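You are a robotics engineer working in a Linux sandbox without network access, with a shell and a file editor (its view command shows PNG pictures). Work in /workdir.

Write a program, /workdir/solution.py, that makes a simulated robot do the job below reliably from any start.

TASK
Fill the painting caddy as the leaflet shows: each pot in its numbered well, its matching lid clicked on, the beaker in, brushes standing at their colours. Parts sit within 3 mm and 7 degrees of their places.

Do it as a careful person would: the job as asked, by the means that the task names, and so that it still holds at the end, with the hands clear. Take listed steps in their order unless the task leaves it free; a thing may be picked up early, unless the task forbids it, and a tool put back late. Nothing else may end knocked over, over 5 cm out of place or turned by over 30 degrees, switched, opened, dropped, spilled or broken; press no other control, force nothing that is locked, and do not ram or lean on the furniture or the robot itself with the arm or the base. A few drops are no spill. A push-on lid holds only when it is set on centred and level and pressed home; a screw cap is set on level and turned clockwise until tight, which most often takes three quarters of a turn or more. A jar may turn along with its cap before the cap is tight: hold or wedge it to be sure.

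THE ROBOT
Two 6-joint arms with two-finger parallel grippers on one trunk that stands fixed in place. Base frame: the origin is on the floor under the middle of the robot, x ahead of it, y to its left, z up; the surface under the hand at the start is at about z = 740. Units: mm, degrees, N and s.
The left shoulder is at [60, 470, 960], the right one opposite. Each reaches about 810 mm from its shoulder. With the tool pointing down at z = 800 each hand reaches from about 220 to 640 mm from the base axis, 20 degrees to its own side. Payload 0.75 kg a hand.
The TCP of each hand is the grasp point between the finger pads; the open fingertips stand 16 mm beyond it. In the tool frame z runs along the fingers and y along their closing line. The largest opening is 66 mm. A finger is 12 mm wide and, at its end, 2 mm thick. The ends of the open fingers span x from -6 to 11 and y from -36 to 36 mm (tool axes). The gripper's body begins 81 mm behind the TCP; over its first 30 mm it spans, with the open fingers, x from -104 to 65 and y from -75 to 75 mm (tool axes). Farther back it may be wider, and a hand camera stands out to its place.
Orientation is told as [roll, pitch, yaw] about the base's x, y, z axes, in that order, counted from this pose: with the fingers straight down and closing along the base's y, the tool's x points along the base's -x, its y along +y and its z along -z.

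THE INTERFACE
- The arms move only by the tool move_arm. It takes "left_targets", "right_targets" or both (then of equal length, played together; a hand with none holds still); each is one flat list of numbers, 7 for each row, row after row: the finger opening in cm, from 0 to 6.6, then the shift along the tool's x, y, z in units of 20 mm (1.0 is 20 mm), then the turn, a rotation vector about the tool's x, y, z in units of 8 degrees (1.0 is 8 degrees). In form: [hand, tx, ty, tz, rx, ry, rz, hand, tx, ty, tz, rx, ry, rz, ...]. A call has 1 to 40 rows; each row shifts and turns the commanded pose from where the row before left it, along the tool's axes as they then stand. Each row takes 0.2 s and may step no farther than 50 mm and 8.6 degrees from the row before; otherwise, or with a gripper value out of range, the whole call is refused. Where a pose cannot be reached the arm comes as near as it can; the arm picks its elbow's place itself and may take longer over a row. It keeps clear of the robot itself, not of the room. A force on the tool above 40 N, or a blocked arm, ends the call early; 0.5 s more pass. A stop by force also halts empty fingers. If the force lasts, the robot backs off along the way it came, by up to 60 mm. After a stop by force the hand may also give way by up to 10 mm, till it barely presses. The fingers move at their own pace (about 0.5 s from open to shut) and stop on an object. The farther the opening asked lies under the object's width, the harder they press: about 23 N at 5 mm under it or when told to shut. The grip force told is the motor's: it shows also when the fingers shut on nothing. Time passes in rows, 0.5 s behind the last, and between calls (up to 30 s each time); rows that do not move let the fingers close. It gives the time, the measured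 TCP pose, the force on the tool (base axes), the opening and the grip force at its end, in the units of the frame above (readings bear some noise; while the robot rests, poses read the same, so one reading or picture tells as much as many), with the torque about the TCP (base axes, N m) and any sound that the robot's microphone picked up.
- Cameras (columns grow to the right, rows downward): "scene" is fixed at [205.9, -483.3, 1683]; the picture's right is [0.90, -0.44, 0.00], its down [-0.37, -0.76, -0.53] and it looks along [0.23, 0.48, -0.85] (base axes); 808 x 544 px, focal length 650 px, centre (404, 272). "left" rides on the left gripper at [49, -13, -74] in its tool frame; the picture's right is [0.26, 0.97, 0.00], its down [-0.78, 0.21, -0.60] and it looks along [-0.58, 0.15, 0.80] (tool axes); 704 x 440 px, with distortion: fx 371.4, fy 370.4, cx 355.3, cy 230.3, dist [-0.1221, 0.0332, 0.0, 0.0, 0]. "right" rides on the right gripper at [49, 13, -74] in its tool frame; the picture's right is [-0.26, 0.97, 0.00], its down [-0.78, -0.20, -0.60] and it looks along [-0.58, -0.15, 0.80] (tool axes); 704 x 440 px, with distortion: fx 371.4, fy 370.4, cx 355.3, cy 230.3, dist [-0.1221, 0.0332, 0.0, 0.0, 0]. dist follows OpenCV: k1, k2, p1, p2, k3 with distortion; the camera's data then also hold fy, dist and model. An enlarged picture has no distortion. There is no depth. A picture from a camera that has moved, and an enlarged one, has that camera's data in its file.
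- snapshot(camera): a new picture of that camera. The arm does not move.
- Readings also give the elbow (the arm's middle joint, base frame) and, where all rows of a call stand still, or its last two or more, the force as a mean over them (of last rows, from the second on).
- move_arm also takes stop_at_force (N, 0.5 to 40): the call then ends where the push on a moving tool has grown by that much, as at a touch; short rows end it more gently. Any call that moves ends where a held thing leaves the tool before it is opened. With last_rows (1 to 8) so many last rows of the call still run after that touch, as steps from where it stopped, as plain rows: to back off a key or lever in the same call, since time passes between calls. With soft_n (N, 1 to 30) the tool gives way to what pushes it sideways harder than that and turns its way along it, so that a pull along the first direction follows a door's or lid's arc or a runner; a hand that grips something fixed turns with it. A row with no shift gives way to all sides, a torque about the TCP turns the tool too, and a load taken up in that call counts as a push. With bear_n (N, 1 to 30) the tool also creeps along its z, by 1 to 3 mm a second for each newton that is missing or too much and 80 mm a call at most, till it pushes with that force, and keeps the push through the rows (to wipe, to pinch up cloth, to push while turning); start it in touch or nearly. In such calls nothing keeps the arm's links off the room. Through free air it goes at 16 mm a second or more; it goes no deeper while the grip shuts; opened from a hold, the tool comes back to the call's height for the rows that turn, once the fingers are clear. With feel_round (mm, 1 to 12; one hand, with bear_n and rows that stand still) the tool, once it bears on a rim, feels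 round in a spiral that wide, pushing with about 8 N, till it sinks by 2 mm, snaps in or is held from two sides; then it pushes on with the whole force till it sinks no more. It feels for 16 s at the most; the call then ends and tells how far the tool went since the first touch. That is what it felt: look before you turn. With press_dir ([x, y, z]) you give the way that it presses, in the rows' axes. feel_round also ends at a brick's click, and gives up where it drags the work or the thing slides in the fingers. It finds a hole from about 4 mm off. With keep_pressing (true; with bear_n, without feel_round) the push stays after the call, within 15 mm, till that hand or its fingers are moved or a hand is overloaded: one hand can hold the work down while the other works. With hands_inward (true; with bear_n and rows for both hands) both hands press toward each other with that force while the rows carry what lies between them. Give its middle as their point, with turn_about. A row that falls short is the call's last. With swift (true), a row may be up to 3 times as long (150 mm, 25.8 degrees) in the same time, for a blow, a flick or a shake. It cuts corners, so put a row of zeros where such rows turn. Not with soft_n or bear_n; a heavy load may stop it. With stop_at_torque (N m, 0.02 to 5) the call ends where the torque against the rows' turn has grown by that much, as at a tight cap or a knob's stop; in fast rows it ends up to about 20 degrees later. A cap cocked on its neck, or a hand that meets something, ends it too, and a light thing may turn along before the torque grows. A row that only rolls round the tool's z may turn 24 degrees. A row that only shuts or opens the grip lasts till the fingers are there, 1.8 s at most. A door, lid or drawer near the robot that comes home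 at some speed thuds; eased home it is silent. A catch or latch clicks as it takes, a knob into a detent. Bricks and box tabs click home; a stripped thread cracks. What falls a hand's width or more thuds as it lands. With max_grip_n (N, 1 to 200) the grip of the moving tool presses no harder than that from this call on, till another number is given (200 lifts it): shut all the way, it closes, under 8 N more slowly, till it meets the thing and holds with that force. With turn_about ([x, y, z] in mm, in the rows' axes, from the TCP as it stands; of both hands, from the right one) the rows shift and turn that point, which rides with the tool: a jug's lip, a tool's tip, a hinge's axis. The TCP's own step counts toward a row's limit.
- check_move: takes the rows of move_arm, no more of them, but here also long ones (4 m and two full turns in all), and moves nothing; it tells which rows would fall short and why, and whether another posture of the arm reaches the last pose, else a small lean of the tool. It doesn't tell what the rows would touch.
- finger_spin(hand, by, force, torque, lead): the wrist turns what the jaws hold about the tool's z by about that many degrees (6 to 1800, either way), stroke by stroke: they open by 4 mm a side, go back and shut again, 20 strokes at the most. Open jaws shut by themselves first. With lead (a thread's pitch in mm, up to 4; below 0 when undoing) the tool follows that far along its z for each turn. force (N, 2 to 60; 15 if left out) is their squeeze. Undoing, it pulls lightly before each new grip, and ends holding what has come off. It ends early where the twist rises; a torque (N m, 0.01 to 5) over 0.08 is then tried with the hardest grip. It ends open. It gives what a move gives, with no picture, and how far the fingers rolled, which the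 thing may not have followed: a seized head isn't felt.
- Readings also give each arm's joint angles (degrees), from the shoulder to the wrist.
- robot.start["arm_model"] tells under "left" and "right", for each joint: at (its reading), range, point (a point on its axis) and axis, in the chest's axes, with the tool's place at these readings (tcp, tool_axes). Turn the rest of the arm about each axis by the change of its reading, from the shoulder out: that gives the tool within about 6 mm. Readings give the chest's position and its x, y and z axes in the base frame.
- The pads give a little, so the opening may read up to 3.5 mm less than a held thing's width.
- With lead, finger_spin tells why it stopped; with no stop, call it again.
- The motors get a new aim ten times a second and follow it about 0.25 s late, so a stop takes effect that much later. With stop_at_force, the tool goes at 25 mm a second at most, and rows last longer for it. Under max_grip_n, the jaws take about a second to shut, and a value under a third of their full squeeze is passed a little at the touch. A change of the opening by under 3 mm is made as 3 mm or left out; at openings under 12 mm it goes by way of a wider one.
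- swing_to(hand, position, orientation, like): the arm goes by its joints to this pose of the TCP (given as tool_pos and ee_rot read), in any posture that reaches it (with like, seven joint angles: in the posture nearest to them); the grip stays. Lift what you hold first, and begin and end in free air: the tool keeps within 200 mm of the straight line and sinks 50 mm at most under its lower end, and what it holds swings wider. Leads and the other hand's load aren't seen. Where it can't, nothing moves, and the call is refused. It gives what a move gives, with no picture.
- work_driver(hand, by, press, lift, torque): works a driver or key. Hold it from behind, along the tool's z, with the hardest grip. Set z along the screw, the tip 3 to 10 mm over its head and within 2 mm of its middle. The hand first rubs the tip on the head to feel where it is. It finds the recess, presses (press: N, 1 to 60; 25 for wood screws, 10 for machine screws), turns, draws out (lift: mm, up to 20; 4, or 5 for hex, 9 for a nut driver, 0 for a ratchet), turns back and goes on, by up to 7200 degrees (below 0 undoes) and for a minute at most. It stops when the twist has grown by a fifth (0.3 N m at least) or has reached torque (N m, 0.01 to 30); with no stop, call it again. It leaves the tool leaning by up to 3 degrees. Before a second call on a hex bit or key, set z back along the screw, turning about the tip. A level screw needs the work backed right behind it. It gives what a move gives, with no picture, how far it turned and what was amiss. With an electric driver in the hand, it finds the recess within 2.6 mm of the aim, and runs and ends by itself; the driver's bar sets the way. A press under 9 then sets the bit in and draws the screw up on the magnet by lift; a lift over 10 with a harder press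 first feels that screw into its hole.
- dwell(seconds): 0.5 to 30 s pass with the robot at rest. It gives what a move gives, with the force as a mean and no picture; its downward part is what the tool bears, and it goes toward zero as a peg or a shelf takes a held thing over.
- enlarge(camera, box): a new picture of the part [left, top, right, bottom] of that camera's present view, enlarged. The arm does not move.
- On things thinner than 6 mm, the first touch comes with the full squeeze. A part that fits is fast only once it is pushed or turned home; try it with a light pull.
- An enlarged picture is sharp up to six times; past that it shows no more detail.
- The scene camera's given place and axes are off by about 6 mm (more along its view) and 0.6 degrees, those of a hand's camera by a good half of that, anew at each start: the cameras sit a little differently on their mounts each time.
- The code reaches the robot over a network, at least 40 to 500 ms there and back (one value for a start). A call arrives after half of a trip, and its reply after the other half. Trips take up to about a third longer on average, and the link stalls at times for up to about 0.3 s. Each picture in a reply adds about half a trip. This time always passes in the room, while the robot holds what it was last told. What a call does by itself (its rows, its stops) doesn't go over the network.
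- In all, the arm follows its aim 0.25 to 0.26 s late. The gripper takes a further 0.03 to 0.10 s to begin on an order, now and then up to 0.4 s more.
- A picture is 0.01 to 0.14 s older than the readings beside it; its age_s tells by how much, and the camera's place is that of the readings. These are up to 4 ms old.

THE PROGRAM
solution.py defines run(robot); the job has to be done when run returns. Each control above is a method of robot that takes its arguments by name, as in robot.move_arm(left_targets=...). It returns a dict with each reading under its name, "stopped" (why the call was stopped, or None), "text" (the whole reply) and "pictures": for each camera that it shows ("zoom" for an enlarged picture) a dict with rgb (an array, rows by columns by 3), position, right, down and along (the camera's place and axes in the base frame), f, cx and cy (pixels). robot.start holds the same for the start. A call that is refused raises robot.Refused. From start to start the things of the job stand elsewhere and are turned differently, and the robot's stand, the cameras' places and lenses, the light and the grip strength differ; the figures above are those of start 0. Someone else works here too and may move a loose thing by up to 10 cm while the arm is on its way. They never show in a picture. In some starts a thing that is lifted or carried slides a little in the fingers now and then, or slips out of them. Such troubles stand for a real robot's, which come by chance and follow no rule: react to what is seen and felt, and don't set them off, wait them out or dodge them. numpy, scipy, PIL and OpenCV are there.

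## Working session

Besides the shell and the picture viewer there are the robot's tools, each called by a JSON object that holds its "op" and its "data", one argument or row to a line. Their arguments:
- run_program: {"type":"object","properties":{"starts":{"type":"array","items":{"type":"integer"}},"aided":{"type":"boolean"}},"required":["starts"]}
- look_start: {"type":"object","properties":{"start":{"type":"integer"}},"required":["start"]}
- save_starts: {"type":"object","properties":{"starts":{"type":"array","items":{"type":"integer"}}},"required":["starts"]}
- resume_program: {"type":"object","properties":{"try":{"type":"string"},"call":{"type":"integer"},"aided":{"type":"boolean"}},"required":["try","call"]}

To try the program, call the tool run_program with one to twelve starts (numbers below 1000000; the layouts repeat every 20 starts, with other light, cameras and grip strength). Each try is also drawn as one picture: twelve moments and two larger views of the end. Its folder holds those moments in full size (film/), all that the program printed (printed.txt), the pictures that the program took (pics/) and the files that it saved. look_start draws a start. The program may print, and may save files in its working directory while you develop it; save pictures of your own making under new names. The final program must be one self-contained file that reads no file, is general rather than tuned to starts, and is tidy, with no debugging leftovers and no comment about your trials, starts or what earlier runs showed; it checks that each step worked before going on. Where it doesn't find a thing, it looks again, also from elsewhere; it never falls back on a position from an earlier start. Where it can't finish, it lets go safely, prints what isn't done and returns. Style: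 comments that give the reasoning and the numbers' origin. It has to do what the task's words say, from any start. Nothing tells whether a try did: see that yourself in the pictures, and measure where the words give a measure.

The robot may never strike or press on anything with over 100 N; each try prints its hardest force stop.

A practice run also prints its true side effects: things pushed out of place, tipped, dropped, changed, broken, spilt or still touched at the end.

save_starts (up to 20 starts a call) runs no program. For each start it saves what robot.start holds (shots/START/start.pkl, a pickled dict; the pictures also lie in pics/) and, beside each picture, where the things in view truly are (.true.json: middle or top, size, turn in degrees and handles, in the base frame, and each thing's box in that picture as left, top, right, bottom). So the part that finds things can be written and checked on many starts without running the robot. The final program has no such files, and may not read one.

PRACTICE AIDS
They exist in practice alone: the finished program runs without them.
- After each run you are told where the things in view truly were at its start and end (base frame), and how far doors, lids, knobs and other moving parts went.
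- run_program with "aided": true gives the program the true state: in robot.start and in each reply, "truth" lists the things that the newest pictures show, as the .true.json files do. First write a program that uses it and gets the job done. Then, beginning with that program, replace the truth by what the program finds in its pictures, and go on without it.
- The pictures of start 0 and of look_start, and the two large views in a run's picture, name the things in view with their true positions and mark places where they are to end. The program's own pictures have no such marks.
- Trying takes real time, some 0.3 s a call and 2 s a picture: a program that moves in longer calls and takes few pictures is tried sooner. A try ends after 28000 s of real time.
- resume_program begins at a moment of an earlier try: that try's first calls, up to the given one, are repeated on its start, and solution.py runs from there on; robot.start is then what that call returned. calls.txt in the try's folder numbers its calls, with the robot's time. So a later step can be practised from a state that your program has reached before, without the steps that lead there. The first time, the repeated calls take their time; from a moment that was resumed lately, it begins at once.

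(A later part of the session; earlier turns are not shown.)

```bash
cd /workdir; cat src/70_cell.py
```

```text
# ---------------------------------------------------------------- looking and moving about

class Cell:
    """The robot and what it knows of the table."""

    def __init__(self, robot):
        self.robot = robot
        self.left, self.right = self.arms = [Arm(robot, "left"), Arm(robot, "right")]
        self.calibration = Calibration(self.arms)
        self.caddy = None
        self.rack = []
        self.parked = set()
        self.pots = [Thing(POT, paint, well - WELL_DEPTH * UP) for paint, well in zip(PAINTS, WELLS)]
        self.lids = [Thing(LID, pot.colour, pot.place + 28 * UP) for pot in self.pots]      # on the pot's shoulder
        self.beaker = Thing(BEAKER, "white", BEAKER_WELL - WELL_DEPTH * UP)
        self.brushes = [Thing(BRUSH, colour, hole - HOLE_DEPTH * UP) for colour, hole in zip(HANDLES, HOLES)]
        self.things = self.pots + self.lids + [self.beaker] + self.brushes                  # the leaflet's order

    # ---- what is where

    def cylinders(self, without=()):
        standing = []
        for thing in self.things:
            if thing in without or any(arm.held is thing for arm in self.arms):
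                continue
            if thing.placed:
                standing.append((self.caddy.out(thing.place), thing.shape.radius, thing.shape.height))
            elif thing.pose and thing.shape is not BRUSH:
                standing.append((thing.pose.p, thing.shape.radius, thing.shape.height))
        return standing

    def room(self, without=(), rack=True):
        boxes = (caddy_boxes(self.caddy) if self.caddy else []) + (self.rack if rack else [])
        for brush in self.brushes:
            if brush.pose and not brush.placed and brush not in without and self.right.held is not brush:
                frame = Pose(brush.pose.p, rz(bearing(brush.pose.axis)))
                boxes.append((frame, vec(0, -7, 0), vec(160, 7, 7)))
        return Room(self.cylinders(without), boxes)

    # ---- moving

    def travel(self, arm, goal, opening=None, step=40.0, beside=False):
        """Go to a posture, as high over things as need be. The other arm makes room unless it works `beside`."""
        other = self.arms[arm is self.left]
        if not beside and other not in self.parked:
            self.park(other)
        self.parked.discard(arm)
        points = hand_points(arm, arm.width if arm.held else OPEN)
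        if arm.held:
            points = np.vstack([points, arm.hold.out(body_points(arm.held.shape))])
        room, best = self.room(), (-math.inf, None)
        enough = min(14, room.gap_along(arm, [arm.q], points) - 1, room.gap_along(arm, [goal], points) - 1)
        for height in (0, 800, 820, 840, 860, 885, 910, 950, 1000, 1050):
            stops = [arm.q, arm.raised(arm.q, height), arm.raised(goal, height), goal]
            if any(q is None for q in stops):
                continue
            legs = [arm.sweep(a, b, step) if abs(a - b).max() > 0.01 else [] for a, b in zip(stops, stops[1:])]
            gap = room.gap_along(arm, stops[1:2] + legs[1], points)
            if gap > best[0]:
                best = (gap, legs[0] + legs[1] + legs[2])
            if gap >= (14 if norm(arm.tool(goal).p - arm.tool().p) > 60 else enough):
                break
        if best[1]:
            arm.follow(best[1], opening)

    def park(self, arm):
        """Above the arm's own corner of the table, out of the other one's way."""
        if arm not in self.parked:
            self.travel(arm, arm.posture(vec(330, -430 * arm.sign, 960), 10), beside=True)
            self.parked.add(arm)

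    # ---- looking

    def look(self, arm):
        view = View(self.robot.snapshot(camera=arm.side)["pictures"][arm.side], arm.eye())
        view.hide_fingers(arm.mount, arm.width)
        mark(self, arm)  #D
        return view

    def look_at(self, arm, point, distance, lean=0, roll=0, swing=0):
        """A picture with `point` just above the gap between the fingertips; from farther off or with more
        lean if need be."""
        room, hand = self.room(), hand_points(arm, OPEN)
        if arm.held:
            hand = np.vstack([hand, arm.hold.out(body_points(arm.held.shape))])
        for more, lean in itertools.product(range(0, 200, 25), range(lean, 75, 3)):
            q = arm.posture(point, lean, arm.mount.out(unit(vec(0, -0.25, 1)) * (distance + more)), swing, roll)
            if arm.spare(q) > 2 and arm.tool(q).p[2] > TABLE + 105 and room.gap_along(arm, [q], hand) > 20:
                self.travel(arm, q, None if arm.held else OPEN)
                view = self.look(arm)
                if arm.held:
                    view.hide((arm.tool() * arm.hold).out(body_points(arm.held.shape)), margin=10)
                return view
        raise Trouble("no view of that place is within reach")

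    def match_caddy(self, view):
        fit = fit_edges([view], self.caddy, caddy_outline(self.cylinders()), (2, 2, 1, 0.3, 0.3, 0.4), (10, 7, 5, 3, 2))
        log("  caddy_in", fit.agree, fit.visible, fit.pose.minus(self.caddy))  #D
        return fit

    def caddy_in(self, view):
        """The caddy's pose as this very picture has it, if it stands where it did; else None. What is
        measured against it is free of the arm's errors."""
        fit = self.match_caddy(view)
        return fit.pose if fit.agree > 25 and fit.share > 0.7 else None

    def find_caddy(self, view, near, doubt):
        """Fit the caddy where it is expected, else search for it; None if it is not in the picture."""
        covers = self.cylinders()
        fit = fit_edges([view], near, caddy_outline(covers), (10, 10, 10, 3, 3, 3), (14, 10, 6, 4, 3, 2))
        if fit.share < 0.75:
            fit = search_caddy(view, near, doubt, [cover for cover in covers if cover[0][2] < TABLE + 5])
        log("caddy", fit.agree, fit.visible, fit.pose.minus(near))  #D
        return fit if fit.share > 0.65 and fit.agree > 100 else None

    def calibrate(self):
        """Each camera looks at its own fingers, and then at the caddy with every joint in a new place."""
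        for arm in self.arms:
            self.park(arm)
        for arm in self.arms:
            for _ in range(3):
                view = View(self.robot.snapshot(camera=arm.side)["pictures"][arm.side], arm.mount)
                fit = fit_edges([view], Pose(), finger_outline(arm.width), (4, 4, 4, 0.2, 0.2, 0.2), (40, 30, 20, 10, 5, 3))
                log("fingers", fit.agree, fit.visible)  #D
                if fit.share > 0.8:
                    self.calibration.add_fingers(arm, fit)
                    break
                self.look_at(arm, vec(450, -300 * arm.sign, TABLE), 300)
            if not self.caddy:
                self.discover_caddy(arm)
            sights = 0
            for lean, roll, distance in ((5, 0, 380), (-5, 0, 260), (35, -70, 330), (45, 140, 330), (30, 0, 230)):
                view = self.look_at(arm, self.caddy.out((40 * arm.sign, 0, PLATE[2])), distance, lean, roll * arm.sign)
                fit = self.find_caddy(view, self.caddy, 4)
                if fit:
                    self.calibration.add_caddy(arm, view, fit)
                    self.caddy = self.calibration.caddy
                    sights += 1
            if sights < 3:
                raise Trouble(f"the {arm.side} camera has not seen the caddy well enough")
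        log(self.calibration.x)  #D

    def discover_caddy(self, arm):
        """Search the middle of the table, and then to either side of it."""
        for x, y in ((560, 60), (560, 220), (560, -100), (430, 60)):
            near = Pose((x, y, TABLE), rz(-90))
            view = self.look_at(arm, near.out((-40, 0, PLATE[2])), 400, 15)
            fit = self.find_caddy(view, near, 4)
            if fit:
                self.calibration.caddy_moved(fit.pose)
                self.calibration.add_caddy(arm, view, fit)
                self.caddy = self.calibration.caddy
                return
        raise Trouble("the caddy is not to be seen")

    def refind_caddy(self, arm, near):
        """Measure the caddy's place afresh, after it has been moved."""
        for lean, distance in ((10, 330), (30, 400), (0, 420)):
            view = self.look_at(arm, near.out((20 * arm.sign, 0, PLATE[2])), distance, lean)
            fit = self.find_caddy(view, near, 0)
            if fit:
                self.calibration.caddy_moved(fit.pose)
                self.calibration.add_caddy(arm, view, fit)
                self.caddy = self.calibration.caddy
                return
        raise Trouble("the caddy is not to be seen")

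    def read_dots(self):
        """Give each brush the hole behind the dot of its colour, and put them in order from the left."""
        for distance, lean in ((260, 10), (330, 25), (220, 30)):
            view = self.look_at(self.right, self.caddy.out(DOTS[1]), distance, lean)
            caddy = self.caddy_in(view)
            if caddy:
                dots = [view.colours(caddy.out(dot + 3 * ring(8)))[0] for dot in DOTS]
                colours = [handle_of(np.median(dot, 0)) if len(dot) else None for dot in dots]
                log("dots", colours, [hue_saturation_value(np.median(dot, 0)) for dot in dots])  #D
                if set(colours) == set(HANDLES):
                    for brush, colour in zip(self.brushes, colours):
                        brush.colour = colour
                    return
        raise Trouble("the dots at the brush holes cannot be read")

    def notice(self, view, things, centre, half):
        """Note where those of the things are that the picture shows near `centre`; give them."""
        sights = []
        for shape in {thing.shape for thing in things} - {BRUSH}:
            for colour, fit in spot_round(view, shape, centre, half):
                sights += [(thing, fit) for thing in things if (thing.shape, thing.colour) == (shape, colour)]
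        brushes = [thing for thing in things if thing.shape is BRUSH]
        if brushes and view.pose.p[1] < 150:
            for colour, fit in spot_brushes(view, centre + brushes[0].lies_at * UP, half):
                sights += [(brush, fit) for brush in brushes if brush.colour == colour]
        noticed = []
        for thing, fit in sorted(sights, key=lambda sight: -sight[1].share):
            top = fit.pose.out((0, 0, 0 if thing.shape is BRUSH else thing.shape.height))
            sight = view.pose.p - top
            over_plate = self.caddy.into(top + sight * max(0, TABLE + PLATE[2] - top[2]) / sight[2])
            # A well is a circle too, and at a shallow angle so is many a thing.
            if thing in noticed or (abs(over_plate[:2]) < PLATE[:2]).all() or unit(sight)[2] < 0.42:
                continue
            same = thing.pose and norm(fit.pose.p - thing.pose.p) < 12
            if not thing.pose or (norm(sight) < thing.seen_from if same else fit.share > thing.match - 0.03):
                log("  seen", thing, fit.pose.p, fit.agree, fit.visible, round(norm(sight)), "" if not thing.pose else fit.pose.p - thing.pose.p)  #D
                thing.pose, thing.seen_from, thing.match = fit.pose, norm(sight), fit.share
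            noticed.append(thing)
        for lid, pot in itertools.product(self.lids, self.pots):
            # From straight above and in a glare, a pot can pass for a lid.
            if lid.pose and pot.pose and not pot.placed and norm(lid.pose.p - pot.pose.p) < 26:
                lid.pose = None
        return noticed

    def loose(self):
        return [thing for thing in self.things if not thing.placed and all(arm.held is not thing for arm in self.arms)]

    def survey(self, wanted=None):
        """Look over the table: from a few places, and from more while a wanted thing is missing."""
        usual = [(self.left, p) for p in ((390, 470), (600, 470), (610, 280), (400, 240))] + \
                [(self.right, p) for p in ((400, -60), (610, -140), (590, -350), (380, -330))]
        more = [(self.right, p) for p in ((480, -230), (470, -470), (700, -250), (320, -180), (520, -40))] + \
               [(self.left, p) for p in ((500, 360), (490, 570), (700, 380), (650, 150), (320, 350), (350, 80))]
        for n, (arm, (x, y)) in enumerate(usual + more):
            missing = [thing for thing in wanted or self.loose() if not thing.pose]
            if not missing and (wanted or n >= len(usual)):
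                break
            view = self.look_at(arm, vec(x, y, TABLE), 370, -5)
            self.notice(view, self.loose(), vec(x + 50, y, TABLE), 270)
        if not self.rack:
            # The rack reaches 22 mm to either side of each brush, from 12 to 133 mm along it.
            self.rack = [(Pose(brush.pose.p, rz(bearing(brush.pose.axis))), vec(10, -24, 0), vec(135, 24, 3))
                         for brush in self.brushes if brush.pose]
```

```bash
cd /workdir; cat src/80_job.py
```

```text
# ---------------------------------------------------------------- handling things

# How high over a thing's foot the fingertips take it: a lid just clear of the table, a pot by the part
# that stays above its well, the beaker near its rim, a brush by its thick part and high enough for the
# hand to clear the beaker.
GRIP_HEIGHT = {LID: 3.0, POT: 20.5, BEAKER: 52.0, BRUSH: 88.0}
# Degrees that the joints must have left in the caddy; to press a lid on, the commands lead by about 4.
SPARE = {POT: 2.0, BEAKER: 2.0, LID: 5.0, BRUSH: 2.0}
# Level distances from the shoulder up to which the left arm fills a well with its hand leaning about
# 40 degrees at most, and the right arm a brush hole with 60.
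EASY_REACH = {POT: 705.0, LID: 705.0, BEAKER: 712.0, BRUSH: 755.0}
SWINGS = (0, 15, -15, 30, -30, 45, -45, 65, -65, 90, -90)
WRIST_BEND = 10.0       # with the wrist straighter than this, turning aside would swing the forearm round


def fingertip(lean):
    """The point of the fingertips' edge that should be beside an upright thing's axis. The fingers touch
    with their tips, and a leaning one with its lower corner."""
    return vec(3.9 + 3.8 * np.clip(lean / 30, -1, 1), 0, 16)


def pinch(lean, depth):
    """The point between the fingers that lies `depth` above the lower corner of their 10 mm wide tips."""
    return vec(3.9, 0, 16 - (depth - 4.9 * abs(math.sin(lean * DEG))) / math.cos(lean * DEG))


def shakiness(q):
    """The arm's aim wavers by about half a millimetre. This is the factor by which the elbow, straight at
    11.3 degrees, answers to that; with the other joints stuck in their friction it reaches the hand."""
    return 1 / math.sin((q[2] - 11.3) / 2 * DEG)


def opening_for(shape):
    return min(OPEN, 2 * shape.radius + (14 if shape is BRUSH else 18))


def on_table(point):
    return vec(point[0], point[1], TABLE)


class Grip:
    """A way to take a thing: the posture there, the point between the fingers, and the posture at its goal."""

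    def __init__(self, arm, here, point, there):
        self.arm, self.here, self.point, self.there = arm, here, point, there


class Handler(Cell):

    # ---- choosing a grip

    def leeway(self, arm, q, shape, room):
        """How clear of other things the open hand stays on its last 40 mm to posture q."""
        points, tool = hand_points(arm, opening_for(shape)), arm.tool(q)
        gap = room.gap(np.vstack([tool.out(points - (0, 0, back)) for back in (0, 12, 25, 40)]), table=False)
        return min(gap, tool.out(points[48:])[:, 2].min() - TABLE)

    def approach(self, arm, shape, foot, lean, room, spare, point=None):
        """The posture in which the hand is round an upright thing at `foot`, turned to be clear of the rest."""
        point, best = fingertip(lean) if point is None else point, (2.0, None)
        for swing in SWINGS:
            q = arm.posture(foot + GRIP_HEIGHT[shape] * UP, lean, point, swing)
            if arm.spare(q) < spare or (swing and abs(q[4]) < WRIST_BEND):
                continue
            gap = self.leeway(arm, q, shape, room)
            if gap > (4 if shape is BRUSH else 7):
                return q
            if gap > best[0]:
                best = (gap, q)
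        return best[1]

    def plan(self, arm, thing, foot, spare=1.5):
        """The best grip by which the arm can both take a round thing and stand it at `foot`, or None. The
        thing stays upright only if the hand leans alike at both. More lean bends the elbow and so steadies
        the hand, but brings its body near the table; at a reach of 700 mm this balance gives 40 degrees."""
        room = self.room([thing] + [pot for pot in self.pots if pot.placed and pot.colour == thing.colour])
        best = (math.inf, None)
        for lean in range(12, 56, 2):
            if (lean / 30) ** 2 + 1.5 > best[0]:
                break
            there = self.approach(arm, thing.shape, foot, lean, room, spare)
            here = None if there is None else self.approach(arm, thing.shape, thing.pose.p, lean, room, 0.7)
            if here is not None:
                cost = (lean / 30) ** 2 + max(shakiness(there), 0.7 * shakiness(here))
                if cost < best[0]:
                    best = (cost, Grip(arm, here, fingertip(lean), there))
        return best[1]

    def free_spots(self, thing, near, keep_off=()):
        """Spots on the table with room for a round thing and the fingers, the nearest first."""
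        room = self.room([thing])
        room.boxes += keep_off
        spots = [vec(x, y, TABLE) for x in range(320, 660, 20) for y in range(-300, 561, 20)]
        spots.sort(key=lambda spot: norm(spot - near))
        return (spot for spot in spots if room.gap(spot + body_points(thing.shape), table=False) > 24)

    def plan_relay(self, thing, keep_off=()):
        """A grip and a free spot that bring a round thing within easy reach of the left arm."""
        spots = self.free_spots(thing, vec(400, np.clip(thing.pose.p[1], 0, 500), TABLE), keep_off)
        spots = (spot for spot in spots if norm(spot - thing.pose.p) > 30 and 290 < norm((spot - self.left.shoulder)[:2]) < 620)
        for spot in itertools.islice(spots, 25):
            for arm in sorted(self.arms, key=lambda arm: norm(arm.shoulder - thing.pose.p)):
                grip = self.plan(arm, thing, spot)
                if grip:
                    return grip, spot
        raise Trouble(f"the {thing} is out of reach or hemmed in")

    # ---- taking and putting down

    def hover(self, thing, grip):
        """Look at a round thing from just behind the grip; tell whether it is still about there."""
        arm, was = grip.arm, thing.pose
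        tool = arm.tool(grip.here)
        # From this far back along the fingers the camera sees the whole of it.
        back = tool.shifted(-(52 + 0.5 * thing.shape.height) * tool.axis)
        self.travel(arm, arm.solve(grip.here, back, free=0.3), opening_for(thing.shape))
        view = self.look(arm)
        fit = max((thing.shape.fit([view], was, (4, 4, 1, 0.2, 0.2, 0.01), off) for off in (2.5, 5)), key=lambda f: f.agree)
        log("  hover", fit.agree, fit.visible, fit.pose.p - was.p, colour_of(view, thing.shape, fit.pose))  #D
        if fit.share > 0.65 and colour_of(view, thing.shape, fit.pose) in (thing.colour, None):
            thing.pose, thing.seen_from = fit.pose, norm(view.pose.p - was.p)
            return True
        thing.pose = None
        self.find(thing, was.p)
        return False

    def find(self, thing, near=None):
        """Look for a thing round where it was, and then all over the table."""
        if near is not None:
            arm = min(self.arms, key=lambda arm: norm(arm.shoulder - near))
            for distance, lean in ((330, 0), (400, 20)):
                if not thing.pose:
                    self.notice(self.look_at(arm, on_table(near), distance, lean), self.loose(), on_table(near), 220)
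        if not thing.pose:
            self.survey([thing])
        if not thing.pose:
            raise Trouble(f"the {thing} is not to be seen")

    def close_in(self, arm, q, point, depth):
        """Bring the open fingers to where they have `depth` left to go down, along their own length."""
        goal = arm.tool(q)
        before = goal.shifted(depth / goal.axis[2] * goal.axis + 4 * UP)
        arm.follow(arm.sweep(arm.q, arm.solve(q, before, point, free=0.3), 16))

    def reach_to(self, thing, grip):
        """Put the open fingers round the thing. A last look, while they are still above it, makes sure
        that neither comes down on it."""
        arm, shape = grip.arm, thing.shape
        self.close_in(arm, grip.here, grip.point, 14 if shape is BRUSH else shape.height - GRIP_HEIGHT[shape] + 3)
        fit = shape.fit([self.look(arm)], thing.pose, (2, 2, 1, 0.3, 0.3, 0.3), 2.5)
        log("  close", fit.agree, fit.visible, fit.pose.minus(thing.pose))  #D
        if fit.share < 0.55:
            raise Trouble(f"the {thing} is no longer before the fingers")
        arm.follow(arm.sweep(arm.q, grip.here, 8), touching=True)

    def shut_on(self, arm, q, point, width):
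        """Trim the hand to posture q and shut the fingers on something of that width."""
        miss = arm.settle(q, point, within=1.3, tries=3)
        if norm(miss) > 3.5:
            raise Trouble("the fingers do not get to their place")
        arm.relax()
        arm.set_fingers(0)
        log("  shut", miss, arm.width)  #D
        if abs(arm.width - (width - 1.5)) > 3.5:        # the pads give by up to 3.5 mm
            raise Trouble("the fingers have not closed on what they should")

    def take(self, thing, grip):
        """With the open fingers round the thing, shut them and lift it."""
        arm = grip.arm
        self.shut_on(arm, grip.here, grip.point, 2 * thing.shape.radius)
        # The fingers have pushed it to their middle and square to them.
        hold = arm.tool().inverse() * thing.pose
        along = hold.into(grip.point)[2]
        R = aligning(hold.axis, hold.axis * (1, 0, 1)) @ hold.R
        arm.held, arm.hold = thing, Pose(hold.out((0, 0, along)) * (1, 0, 1) - along * R[:, 2], R)
        arm.clicked = False
        arm.shift(20 * UP, grip.point, 6)

    def see_hold(self, arm, view):
        """Measure how the thing lies in the fingers, for it may have slid. A near match is tried first,
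        since a wide search can take one edge for its neighbour."""
        thing, tool = arm.held, arm.tool()
        expected, best = tool * arm.hold, None
        guesses = [(0, 0, 1.2), (0, 0, 2.5)] + [(down, tip, 2.5) for tip in (0, 8, -8, 16, -16) for down in (3, 6, 0, 10, -3)]
        for down, tip, off in guesses:
            slid = Pose(tool.out((4, 0, 12)), turn(tip * tool.R[:, 1]))
            start = Pose(slid.out(expected.p - slid.p) - down * UP, slid.R @ expected.R)
            fit = thing.shape.fit([view], start, (3, 3, 3, 3, 3, 0.01), off)
            if not best or fit.agree > best.agree + 2:
                best = fit
            if best.share > 0.8:
                break
        log("  hold", best.agree, best.visible, down, tip, best.pose.minus(expected), arm.width)  #D
        if best.share < 0.55:
            raise Trouble(f"the {thing} is not in the fingers as it should be")
        arm.hold = tool.inverse() * best.pose
        view.hide(best.pose.out(body_points(thing.shape)), margin=6)

    def upright_at(self, arm, q, foot):
        """The posture near q in which the held thing stands upright with its foot at `foot`."""
        tool = arm.tool(q)
        R = aligning((tool * arm.hold).axis, UP) @ tool.R
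        q = arm.solve(q, Pose(foot - R @ arm.hold.p, R), arm.hold.p, free=0.05)
        if arm.spare(q) < 0 or norm(arm.tool(q).out(arm.hold.p) - foot) > 0.5:
            raise Trouble(f"the {arm.held} cannot be brought there as it is held")
        return q

    def push_down(self, arm, q, force, point=None):
        """Go to posture q, where the held thing should rest, and push it down. Gives how far it is above there."""
        start, point = arm.q, arm.hold.p if point is None else point
        n = max(1, math.ceil(norm(arm.tool(q).p - arm.tool().p) / 3))
        arm.follow([start + (q - start) * (i + 1) / n for i in range(n)], touching=True,
                   lead=arm.lead(q, -force * UP, point))
        miss = arm.tool().out(point) - arm.tool(q).out(point)
        log("  pushed", force, miss, arm.force, arm.width, arm.clicked)  #D
        return miss[2]

    def let_go(self, arm, more=13.0):
        thing = arm.held
        arm.relax()
        thing.pose, thing.seen_from = arm.tool() * arm.hold, math.inf
        arm.set_fingers(min(OPEN, arm.width + more))
        arm.held = None

    def draw_back(self, arm):
        arm.shift(4 * UP - 55 * arm.tool().axis, step=14)

    def set_down(self, arm, q, spot):
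        """Stand the held thing on the table."""
        thing = arm.held
        self.travel(arm, self.upright_at(arm, q, spot + 18 * UP), step=32)
        self.see_hold(arm, self.look(arm))
        arm.follow(arm.sweep(arm.q, self.upright_at(arm, q, spot + 4 * UP), 8))
        self.push_down(arm, self.upright_at(arm, q, spot), 1.5)
        self.let_go(arm)
        thing.pose = Pose(on_table(thing.pose.p))
        self.draw_back(arm)

    def relay(self, thing, keep_off=()):
        """Move a round thing to a free spot."""
        for _ in range(4):
            grip, spot = self.plan_relay(thing, keep_off)
            log("relay", thing, grip.arm.side, spot)  #D
            grip = self.plan(grip.arm, thing, spot) if self.hover(thing, grip) else None
            if grip:
                self.reach_to(thing, grip)
                self.take(thing, grip)
                return self.set_down(grip.arm, grip.there, spot)
        raise Trouble(f"the {thing} does not stay where it is seen")

    def fetch_round(self, thing):
        """Get a round thing into the left hand, leaning as its place requires."""
        seen = False
        for _ in range(7):
            left, right = (norm((thing.pose.p - arm.shoulder)[:2]) for arm in self.arms)
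            far = left > max(right, EASY_REACH[thing.shape])
            grip = None if far else self.plan(self.left, thing, self.caddy.out(thing.place), SPARE[thing.shape])
            if not grip:
                self.relay(thing)
                seen = False
            elif seen:
                log("fetch", thing, grip.here, grip.there)  #D
                self.reach_to(thing, grip)
                self.take(thing, grip)
                return grip
            else:
                seen = self.hover(thing, grip)
        raise Trouble(f"the {thing} does not stay where it is seen")

    # ---- brushes
    # A brush is taken lying and stood bristles up, so the hand leans 90 degrees more at the hole than where
    # it takes it. To reach the hole it must take it leaning back, which it can only near the shoulder.

    def over_brush(self, pose, lean, point):
        """The posture with `point` on a lying brush; a positive lean points the fingers toward the bristles."""
        R = rz(bearing(pose.axis)) @ ry(180 - lean)
        return self.right.joints(Pose(pose.out((0, 0, GRIP_HEIGHT[BRUSH])) - R @ point, R))

    def plan_brush(self, brush, pose, room):
        """A grip on the brush lying at `pose` with which it can be stood in its hole, or None."""
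        arm = self.right
        depth = min(7.5, pose.p[2] - TABLE - 1.7)       # the fingertips stay off the table, or the rack's floor
        for lean in (-30, -35, -25, -40, -20, -15):
            point = pinch(lean, depth)
            here = self.over_brush(pose, lean, point)
            if arm.spare(here) > 2 and abs(here[4]) > WRIST_BEND and self.leeway(arm, here, BRUSH, room) > 3:
                there = self.approach(arm, BRUSH, self.caddy.out(brush.place), 90 + lean, room, SPARE[BRUSH], point)
                if there is not None:
                    return Grip(arm, here, point, there)
        return None

    def free_beds(self, brush):
        """Poses on a free part of the table from which the brush can be taken for its hole."""
        room, below = self.room([brush]), on_table(self.right.shoulder) + BRUSH.radius * UP
        for out, direction in itertools.product((410, 370, 450), (20, 35, 5, 50, -5)):
            pose = lying(below + (out - GRIP_HEIGHT[BRUSH]) * rz(direction)[:, 0], direction)
            if (pose.p[0] > 310 and room.gap(pose.out(body_points(BRUSH)), table=False) > 30
                    and self.plan_brush(brush, pose, room)):
                yield pose

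    def plan_brush_relay(self, brush, room):
        """A grip that takes the brush from where it lies to one of those poses."""
        arm = self.right
        for pose in self.free_beds(brush):
            for lean in sorted(range(-40, 51, 5), key=lambda lean: abs(lean + 5)):
                point = pinch(lean, BRUSH.radius - 1.7)
                here, there = (self.over_brush(at, lean, point) for at in (brush.pose, pose))
                if all(arm.spare(q) > 2 and abs(q[4]) > WRIST_BEND and self.leeway(arm, q, BRUSH, room) > 3 for q in (here, there)):
                    return Grip(arm, here, point, there)
        raise Trouble(f"the {brush} is out of reach or hemmed in")

    def see_brush(self, brush):
        """Find the lying brush afresh in a close picture that shows the whole of it."""
        for distance in (200, 230, 260, 300):
            middle = brush.pose.out((0, 0, 70))
            view = self.look_at(self.right, middle, distance, -10)
            brush.seen_from = math.inf
            if not self.notice(view, [brush], on_table(middle), 130):
                brush.pose = None
                self.find(brush, middle)
            elif norm(brush.pose.out((0, 0, 70)) - middle) < 25:
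                return
        raise Trouble(f"the {brush} does not stay where it is seen")

    def hover_brush(self, brush, grip):
        """Look at the brush from just behind the grip; tell whether it is still there."""
        arm, tool = self.right, self.right.tool(grip.here)
        self.travel(arm, arm.solve(grip.here, tool.shifted(-45 * tool.axis)), opening_for(BRUSH))
        fit = BRUSH.fit([self.look(arm)], brush.pose, (3, 3, 1, 0.5, 0.5, 1.5), 3)
        log("  hover", fit.agree, fit.visible, fit.pose.minus(brush.pose))  #D
        if fit.share > 0.7:
            brush.pose = fit.pose
        return fit.share > 0.7

    def lay_down(self, q):
        """Lay the held brush on the table near posture q. It would roll, so the fingers stay round it."""
        arm, brush = self.right, self.right.held

        def level(height):
            tool, middle = arm.tool(q), arm.hold.out((0, 0, 78))        # the middle of its thick part
            axis = (tool * arm.hold).axis
            R = aligning(axis, axis * (1, 1, 0)) @ tool.R
            return arm.solve(q, Pose(on_table(tool.out(middle)) + (BRUSH.radius + height) * UP - R @ middle, R), middle, 0.3)

        self.travel(arm, level(20), step=32)
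        self.see_hold(arm, self.look(arm))
        arm.follow(arm.sweep(arm.q, level(4), 8))
        self.push_down(arm, level(0), 1, arm.hold.out((0, 0, 78)))
        self.let_go(arm, 10)
        brush.lies_at = BRUSH.radius
        brush.pose = lying(on_table(brush.pose.p) + BRUSH.radius * UP, bearing(brush.pose.axis))

    def fetch_brush(self, brush):
        """Get a brush into the right hand, leaning as its hole requires."""
        arm, room = self.right, self.room([brush], rack=False)

        def any_grip():
            direct = self.plan_brush(brush, brush.pose, room)
            return direct or self.plan_brush_relay(brush, room), bool(direct)

        for _ in range(4):
            self.see_brush(brush)
            if self.hover_brush(brush, any_grip()[0]):
                break
        else:
            raise Trouble(f"the {brush} does not stay where it is seen")
        grip, direct = any_grip()
        log("fetch", brush, direct, grip.here, grip.there)  #D
        self.reach_to(brush, grip)
        self.take(brush, grip)
        if not direct:
            self.lay_down(grip.there)
            grip = self.plan_brush(brush, brush.pose, room)
            if not grip:
                raise Trouble(f"the {brush} has not come to lie as planned")
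            # Tip the hand back over it, the fingertips a little off the table.
            first, last = (90 - angle_between(arm.tool(q).axis, brush.pose.axis) for q in (arm.q, grip.here))
            arm.follow([self.over_brush(brush.pose.shifted(2 * UP), lean, pinch(lean, BRUSH.radius - 1.7))
                        for lean in np.linspace(first, last, 2 + int(abs(last - first) / 4))], touching=True)
            self.take(brush, grip)
        return grip
```

```bash
cd /workdir; cat src/90_job.py; cat dev/e8.py dev/dbg.py dev/sm.sh dev/st1.py dev/build.py dev/ed.py
```

```text
# ---------------------------------------------------------------- the job

HANDHOLD = vec(150, -30, 26)        # in the wall between the beaker's well and the caddy's end
WALL = PLATE[0] - BEAKER_WELL[0] - BEAKER_WELL_RADIUS
MAX_SHIFT = 42.0                    # the caddy has to end within 50 mm of where it stood


def towed(caddy, step):
    """Where the caddy goes when its handhold is drawn by a short step: it trails and turns. The 163 mm are
    the measured radius at which the table's friction acts on it."""
    lever = cross(UP, caddy.R @ HANDHOLD) / 163
    shift = np.linalg.solve(np.eye(3) + np.outer(lever, lever), step)
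    return Pose(caddy.p + shift, rz(lever @ shift / 163 / DEG) @ caddy.R)


class Job(Handler):

    # ---- bringing the caddy within reach

    def overreach(self, caddy):
        """How far the worst of the empty places lies beyond easy reach."""
        return max(norm((caddy.out(thing.place) - self.arms[thing.shape is BRUSH].shoulder)[:2]) - EASY_REACH[thing.shape]
                   for thing in self.things if not thing.placed)

    def plan_tow(self, home):
        """The caddy's poses along the straight pull that helps most; none if no pull is worth while."""
        best = (self.overreach(self.caddy) - 3, [])
        for direction in (180, 165, 195, 150, 210, 135):
            path = [self.caddy]
            while len(path) < 22 and self.overreach(path[-1]) > 0:
                pose = towed(path[-1], 4 * rz(direction)[:, 0])
                if norm(pose.p - home.p) > MAX_SHIFT or abs(pose.minus(home)[5]) > 20:
                    break
                path.append(pose)
            cost = max(0, self.overreach(path[-1])) + 0.05 * len(path)
            if cost < best[0]:
                best = (cost, path[1:])
        return best[1]

    def handhold(self, caddy):
        """The right arm's posture with a finger on either side of the wall, and the point between them."""
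        arm, point = self.right, vec(3, 0, 10)
        for lean in range(9, 48, 3):
            R = caddy.R @ rz(90) @ ry(180 - lean)
            q = arm.joints(Pose(caddy.out(HANDHOLD) - R @ point, R))
            if arm.spare(q) > 3:
                return q, point
        raise Trouble("the caddy is out of reach")

    def bring_caddy_near(self):
        """Draw the caddy a little toward the robot if its far places are out of easy reach."""
        arm = self.right
        for _ in range(4):
            path = self.plan_tow(self.caddy_home) if self.overreach(self.caddy) > 7 and not self.beaker.placed else []
            if not path:
                return
            log("tow", self.overreach(self.caddy), len(path), path[-1].minus(self.caddy_home))  #D
            self.clear_way(path)
            q, point = self.handhold(self.caddy)
            tool = arm.tool(q)
            self.travel(arm, arm.solve(q, tool.shifted(-60 * tool.axis)), WALL + 18)
            seen = self.caddy_in(self.look(arm))
            if not seen:
                self.caddy_has_moved(arm)
                continue
            q, point = self.handhold(seen)
            self.close_in(arm, q, point, 13)
            arm.follow(arm.sweep(arm.q, q, 8), touching=True)
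            self.shut_on(arm, q, point, WALL + 3)       # the well's side is hollow, so it grips wider
            # No more than 44 mm at a time, so that it cannot go too far even if it does not turn.
            path, held, postures = path[:11], self.caddy.inverse() * arm.tool(), [arm.q]
            for pose in path:
                postures.append(arm.solve(postures[-1], pose * held, point))
            arm.follow(postures[1:], touching=True)
            arm.relax()
            arm.set_fingers(WALL + 18)
            self.draw_back(arm)
            self.refind_caddy(arm, path[-1])

    def caddy_has_moved(self, arm):
        """Find the caddy again. Where someone else has put it is its place from now on."""
        was = self.caddy
        self.refind_caddy(arm, was)
        if norm(self.caddy.p - was.p) > 12:
            self.caddy_home = self.caddy

    def clear_way(self, path):
        """Move aside what stands where the caddy or the hand that draws it will pass."""
        arm, boxes = self.right, [box for pose in path[::3] + path[-1:] for box in caddy_boxes(pose)[:1]]
        held = self.caddy.inverse() * arm.tool(self.handhold(self.caddy)[0])
        hand = np.vstack([(pose * held).out(hand_points(arm, WALL + 18)) for pose in [self.caddy] + path])
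        boxes.append((path[-1], vec(120, -130, 0), vec(200, 0, 30)))
        for thing in self.loose():
            if thing.pose and thing.shape is not BRUSH:
                if (Room([], boxes[:-1]).gap(thing.pose.out(body_points(thing.shape)), table=False) < 14
                        or Room([(thing.pose.p, thing.shape.radius, thing.shape.height)], []).gap(hand) < 5):
                    self.relay(thing, boxes)

    # ---- into the caddy

    def line_up_round(self, thing, q, clear):
        """Bring the held thing over its place; give where its foot belongs as the hand's camera shows it."""
        arm = self.left
        # From this height the camera sees the place beyond the thing.
        self.travel(arm, self.upright_at(arm, q, self.caddy.out(thing.place) + (clear + 28) * UP), step=32)
        view = self.look(arm)
        self.see_hold(arm, view)
        caddy = self.caddy_in(view)
        if thing.shape is LID:
            # The pot has some play in its well.
            pot = self.pots[self.lids.index(thing)]
            expected = Pose((caddy or self.caddy).out(pot.place))
            fit = POT.fit([view], expected, (1.5, 1.5, 0.4, 0.3, 0.3, 0.01), 1.5 if caddy else 2.5,
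                          self.cylinders([pot]), WELL_DEPTH + 1)
            log("  pot", fit.agree, fit.visible, fit.pose.p - expected.p)  #D
            if fit.share > 0.55 and fit.agree > 15:
                return fit.pose.out(thing.place - pot.place)
        return caddy.out(thing.place) if caddy else None

    def line_up_brush(self, brush, q, clear):
        """Bring the held brush over its hole; give where its foot belongs by the right arm's readings. The
        right camera sees neither its end nor the hole, so the left one measures both, from two sides."""
        arm, place = self.right, self.caddy.out(brush.place)
        self.travel(arm, self.upright_at(arm, q, place + (clear + 58) * UP), step=32)      # over the beaker's rim
        self.see_hold(arm, self.look(arm))
        arm.follow(arm.sweep(arm.q, self.upright_at(arm, q, place + (clear + 12) * UP), 12))
        views = [self.watch(place + (clear + 10) * UP, swings) for swings in ((-40, -30, -20, -10), (20, 10, 0))]
        if not all(views):
            return None
        expected, covers = arm.tool() * arm.hold, self.cylinders()
        fit = Fit(expected, 0, 0, None)
        # The readings may be 10 mm off here, and a fit finds a thin thing only from 3 mm.
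        for shifts in (itertools.product((-9, -4.5, 0, 4.5, 9), (-9, -4.5, 0, 4.5, 9), (0,)), np.outer((-6, -3, 0, 3, 6), UP)):
            fit = max((BRUSH.fit(views, fit.pose.shifted(vec(*shift)), (4, 4, 4, 1, 1, 0.01), 2.5, covers) for shift in shifts),
                      key=lambda f: f.agree)
        log("  brush", fit.agree, fit.visible, fit.pose.minus(expected))  #D
        if fit.share < 0.6:
            raise Trouble(f"the {brush} is not to be seen over its hole")
        return place - (fit.pose.p - expected.p)

    def watch(self, end, swings):
        """A picture of the held brush's end by the left camera, as steep as can be and with nothing before
        it; its pose is corrected by the caddy in it. None if the caddy is not where it was."""
        arm, room, covers = self.left, self.room(), self.cylinders()
        other = self.right.tool().out(hand_points(self.right, self.right.width))
        room.cylinders += [(p, 25, 25) for p in other[::2]] + [(end, BRUSH.radius, BRUSH.height)]
        ways = []
        for swing, lean, distance in itertools.product(swings, range(20, 61, 10), (200, 250, 300)):
            q = arm.posture(end, lean, arm.mount.out(unit(vec(0, -0.25, 1)) * distance), swing)
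            if arm.spare(q) > 2 and room.gap_along(arm, [q], hand_points(arm, OPEN)) > 20:
                hidden = any(behind_cylinder(np.array([end, end - 10 * UP]), arm.eye(q).p, foot, radius + 7, height + 3).any()
                             for foot, radius, height in covers)
                ways.append((100 * hidden + lean - abs(swing) + distance / 20, q))
        if not ways:
            raise Trouble("no view of the brush's end is within reach")
        self.travel(arm, min(ways, key=lambda way: way[0])[1], OPEN, beside=True)
        view = self.look(arm)
        view.hide(other[:48], margin=5)
        view.hide(other[48:], margin=5)
        caddy = self.caddy_in(view)
        if caddy:
            view.pose = self.caddy * caddy.inverse() * view.pose
            return view
        return None

    def put_in(self, thing, grip):
        """Line the held thing up with its place and push it home."""
        arm, q = grip.arm, grip.there
        depth = {LID: 8.0, BRUSH: HOLE_DEPTH}.get(thing.shape, WELL_DEPTH)      # from the first touch to home
        for _ in range(4):
            place = (self.line_up_brush if thing.shape is BRUSH else self.line_up_round)(thing, q, depth)
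            if place is None:
                self.caddy_has_moved(self.left)
                continue
            ready = self.upright_at(arm, q, place + (depth + 3) * UP)
            arm.follow(arm.sweep(arm.q, ready, 10))
            miss = arm.settle(ready, arm.hold.p, within=0.7, tries=8, weight=(1, 1, 0.5))
            log("  ready", miss)  #D
            if self.push_home(arm, ready, place, depth):
                self.let_go(arm)
                return self.draw_back(arm)
            arm.follow(arm.sweep(arm.q, self.upright_at(arm, ready, place + (depth + 8) * UP), 5), touching=True)
        raise Trouble(f"the {thing} does not go in")

    def push_home(self, arm, q, place, depth):
        """First lightly, for a thing that sits on the rim stays high and must not be forced."""
        home = self.upright_at(arm, q, place)
        if arm.held.shape is not LID:
            entered = self.upright_at(arm, q, place + (depth - 7) * UP)
            if self.push_down(arm, entered, 1) > 3.5 or self.push_down(arm, home, 3) > 3:
                return False
            # It would have gone down just as well if the caddy had been taken from under it.
            return arm.held.shape is BRUSH or self.caddy_is_there(arm)
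        # A lid rests 1.5 mm above home, and snaps on at about 14 N.
        if self.push_down(arm, home, 3) > 4.5:
            return False
        for force in (16, 22, 28):
            self.push_down(arm, home, force)
            if arm.clicked:
                return True
        return False

    def caddy_is_there(self, arm):
        view = self.look(arm)
        view.hide((arm.tool() * arm.hold).out(body_points(arm.held.shape)), margin=6)
        fit = self.match_caddy(view)
        return fit.visible < 25 or fit.share > 0.5

    def shows(self, view, thing):
        """Whether the picture shows the thing in its place, within the task's 3 mm and 7 degrees."""
        caddy = self.caddy_in(view)
        if not caddy:
            return False
        sunk = {LID: 0.0, BRUSH: HOLE_DEPTH + 1}.get(thing.shape, WELL_DEPTH + 1)
        expected = Pose(caddy.out(thing.place))
        fit = thing.shape.fit([view], expected, (2, 2, 2, 3, 3, 0.01), 1.5, self.cylinders([thing]), sunk)
        off = fit.pose.minus(expected)
        log("  check", thing, fit.agree, fit.visible, off, colour_of(view, thing.shape, fit.pose))  #D
        return fit.share > 0.55 and fit.agree > 20 and norm(off[:3]) < 3 and norm(off[3:5]) < 7

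    def stands_in_place(self, thing, from_here=False):
        """Look whether a thing is in its place; a poor picture is followed by others."""
        thing.placed = True     # so that the hand keeps clear of it
        top = self.caddy.out(thing.place + min(thing.shape.height, 70) * UP)
        thing.placed = (from_here and self.shows(self.look(self.left), thing)) or any(
            self.shows(self.look_at(self.left, top, distance, lean, swing=swing), thing)
            for distance, lean, swing in ((200, 20, 0), (230, 30, -25), (260, 10, 20)))
        return thing.placed

    def fit_in(self, thing):
        log("=====", thing)  #D
        if not thing.pose:
            if self.stands_in_place(thing):
                return
            self.find(thing)
        self.bring_caddy_near()
        self.put_in(thing, self.fetch_brush(thing) if thing.shape is BRUSH else self.fetch_round(thing))
        if not self.stands_in_place(thing, thing.shape is not BRUSH):
            thing.pose = None
            raise Trouble(f"the {thing} is not in its place")

    # ---- the whole of it

    def put_aside(self, arm):
        """Put the held thing on a free part of the table."""
        thing = arm.held
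        arm.shift((HOLE_DEPTH + 6 if thing.shape is BRUSH else WELL_DEPTH + 6) * UP, arm.hold.p, 5)
        if thing.shape is BRUSH:
            lean = 90 - angle_between(UP, arm.hold.axis)
            for pose in self.free_beds(thing):
                q = self.over_brush(pose, lean, pinch(lean, BRUSH.radius - 1.7))
                if arm.spare(q) > 2:
                    self.lay_down(q)
                    return self.draw_back(arm)
        else:
            lean, room = bearing(-arm.hold.axis[[2, 0]]), self.room()
            for spot in self.free_spots(thing, on_table(arm.tool().p)):
                q = self.approach(arm, thing.shape, spot, lean, room, 6)
                if q is not None:
                    return self.set_down(arm, q, spot)
        raise Trouble(f"there is no room to put the {thing} down")

    def recover(self):
        """After a step that has failed: put down what is still held, and draw the hands back."""
        for arm in self.arms:
            if arm in self.parked:
                continue
            arm.relax()
            thing = arm.held
            if thing and arm.width > 2 * thing.shape.radius - 7:
                self.put_aside(arm)
                continue
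            arm.held = None
            arm.set_fingers(min(OPEN, max(arm.opening, arm.width + 13)))
            self.draw_back(arm)
            if thing:
                thing.pose, thing.lies_at = None, BRUSH.radius
                self.find(thing, arm.tool().p)

    def persist(self, step, *arguments):
        """Do a step, and try it afresh when it fails."""
        for attempt in range(5):
            try:
                if attempt:
                    self.recover()
                return step(*arguments)
            except Trouble as trouble:
                log("TROUBLE", trouble)  #D
                last = trouble
        raise last

    def fill_caddy(self):
        self.persist(self.calibrate)
        self.caddy_home = self.caddy
        self.persist(self.read_dots)
        self.persist(self.survey)
        for thing in self.things:
            self.persist(self.fit_in, thing)
import dbg,sol,traceback,time
def run(robot):
    robot=dbg.wrap(robot); J=sol.Job(robot)
    try:
        J.persist(J.calibrate); J.caddy_home=J.caddy; J.persist(J.read_dots); J.persist(J.survey); dbg.dump(J,'survey')
        sol.log('missing',[str(t) for t in J.things if not t.pose])
        for t in J.things:
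            J.persist(J.fit_in,t); dbg.dump(J,str(t).replace(' ','_'))
        J.park(J.left); J.park(J.right)
        sol.log('DONE cpu',time.process_time())
    except Exception: sol.log('FAILED',traceback.format_exc())
"""wraps the solution for practice runs: log file, recorder, state dumps"""
import sol,base,pickle,time,traceback,numpy as np
np.set_printoptions(precision=2,suppress=True,linewidth=200)
def wrap(robot):
    robot=base.Rec(robot); F=open('log.txt','w'); t0=time.process_time()
    sol.log=lambda *a: print('[%d]'%robot.n,*a,file=F,flush=True)
    def mark(job,arm,**k):
        import sys
        f=sys._getframe(2); tag=f.f_code.co_name if f.f_code.co_name!='look_at' else f.f_back.f_code.co_name
        robot.note(tag='%d %s'%(robot.n,tag),side=arm.side,eye=arm.eye(),tool=arm.tool(),mount=arm.mount,width=arm.width,caddy=job.caddy,hold=arm.hold if arm.held else None,**k)
    sol.mark=mark
    return robot
def dump(job,name):
    r=job.robot; job.robot=None
    for a in job.arms: a.robot=None
    pickle.dump((r.n,job),open(name+'.job','wb')); job.robot=r
    for a in job.arms: a.robot=r
    sol.log('DUMP',name)
def restore(path,robot):
    n,job=pickle.load(open(path,'rb')); job.robot=robot
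    for a in job.arms: a.robot=robot
    g={s.name:s for s in(sol.POT,sol.LID,sol.BEAKER,sol.BRUSH)}
    for t in job.things: t.shape=g[t.shape.name]
    return job
#!/bin/bash
for d in /workdir/runs/$1_*; do echo "--- $(basename $d) $(grep -c DUMP $d/log.txt) dumps"; grep -E "TROUBLE|STOP [^N]|DONE|missing \['|Trouble:|Error|NOT" $d/log.txt | cut -c1-${3:-150} | head -${2:-10}; done
import re,sys,glob,numpy as np
rows=[]
for f in sorted(sum([glob.glob('../runs/%s*/log.txt'%a) for a in sys.argv[1:]],[])):
    cur=None; last=0
    for l in open(f):
        m=re.match(r'\[(\d+)\]',l)
        if not m: continue
        n=int(m.group(1)); V=[np.array(x.split(),float) for x in re.findall(r'\[([-\d\. e]+)\]',l)[1:]]
        if ' fetch ' in l: cur=(' '.join(l.split()[2:4]),V[1])
        if 'caddy_in' in l or ' brush [' in l: last=n
        if '  ready' in l: ready=V[0]; tries=n-last-1; first=True
        if 'pushed' in l and 'pushed 1.5' not in l and cur and first:
            first=False; rows.append((cur[1][2],f.split('/')[2][-4:],cur[0],cur[1][1],cur[1][3],tries,ready,V[0]))
for r in sorted(rows,key=lambda r:r[0]): print('%5.1f %s %-12s sh%5.1f roll%6.1f n%d %s %s'%(*r[:6],r[6].round(1),r[7].round(1)),'BAD' if r[7][2]>(4.5 if 'lid' in r[2] else 3.5) else '')
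import glob,sys
def source(final=False):
    s=''.join(open(f).read() for f in sorted(glob.glob('/workdir/src/*.py')))
    return ''.join(l for l in s.splitlines(True) if not l.rstrip().endswith('#D')) if final else s
if __name__=='__main__':
    open('/workdir/dev/sol.py','w').write(source())
    if 'final' in sys.argv: open('/workdir/solution.py','w').write(source(True))
def sub(f,a,b):
    f='/workdir/src/'+f; s=open(f).read(); assert s.count(a)==1,(f,a,s.count(a)); open(f,'w').write(s.replace(a,b))
def swap(f,start,end,b):
    """replace from `start` up to (not including) `end`"""
    f='/workdir/src/'+f; s=open(f).read(); assert s.count(start)==1,(f,start,s.count(start)); i=s.index(start); j=s.index(end,i+1) if end else len(s); open(f,'w').write(s[:i]+b+s[j:])
```

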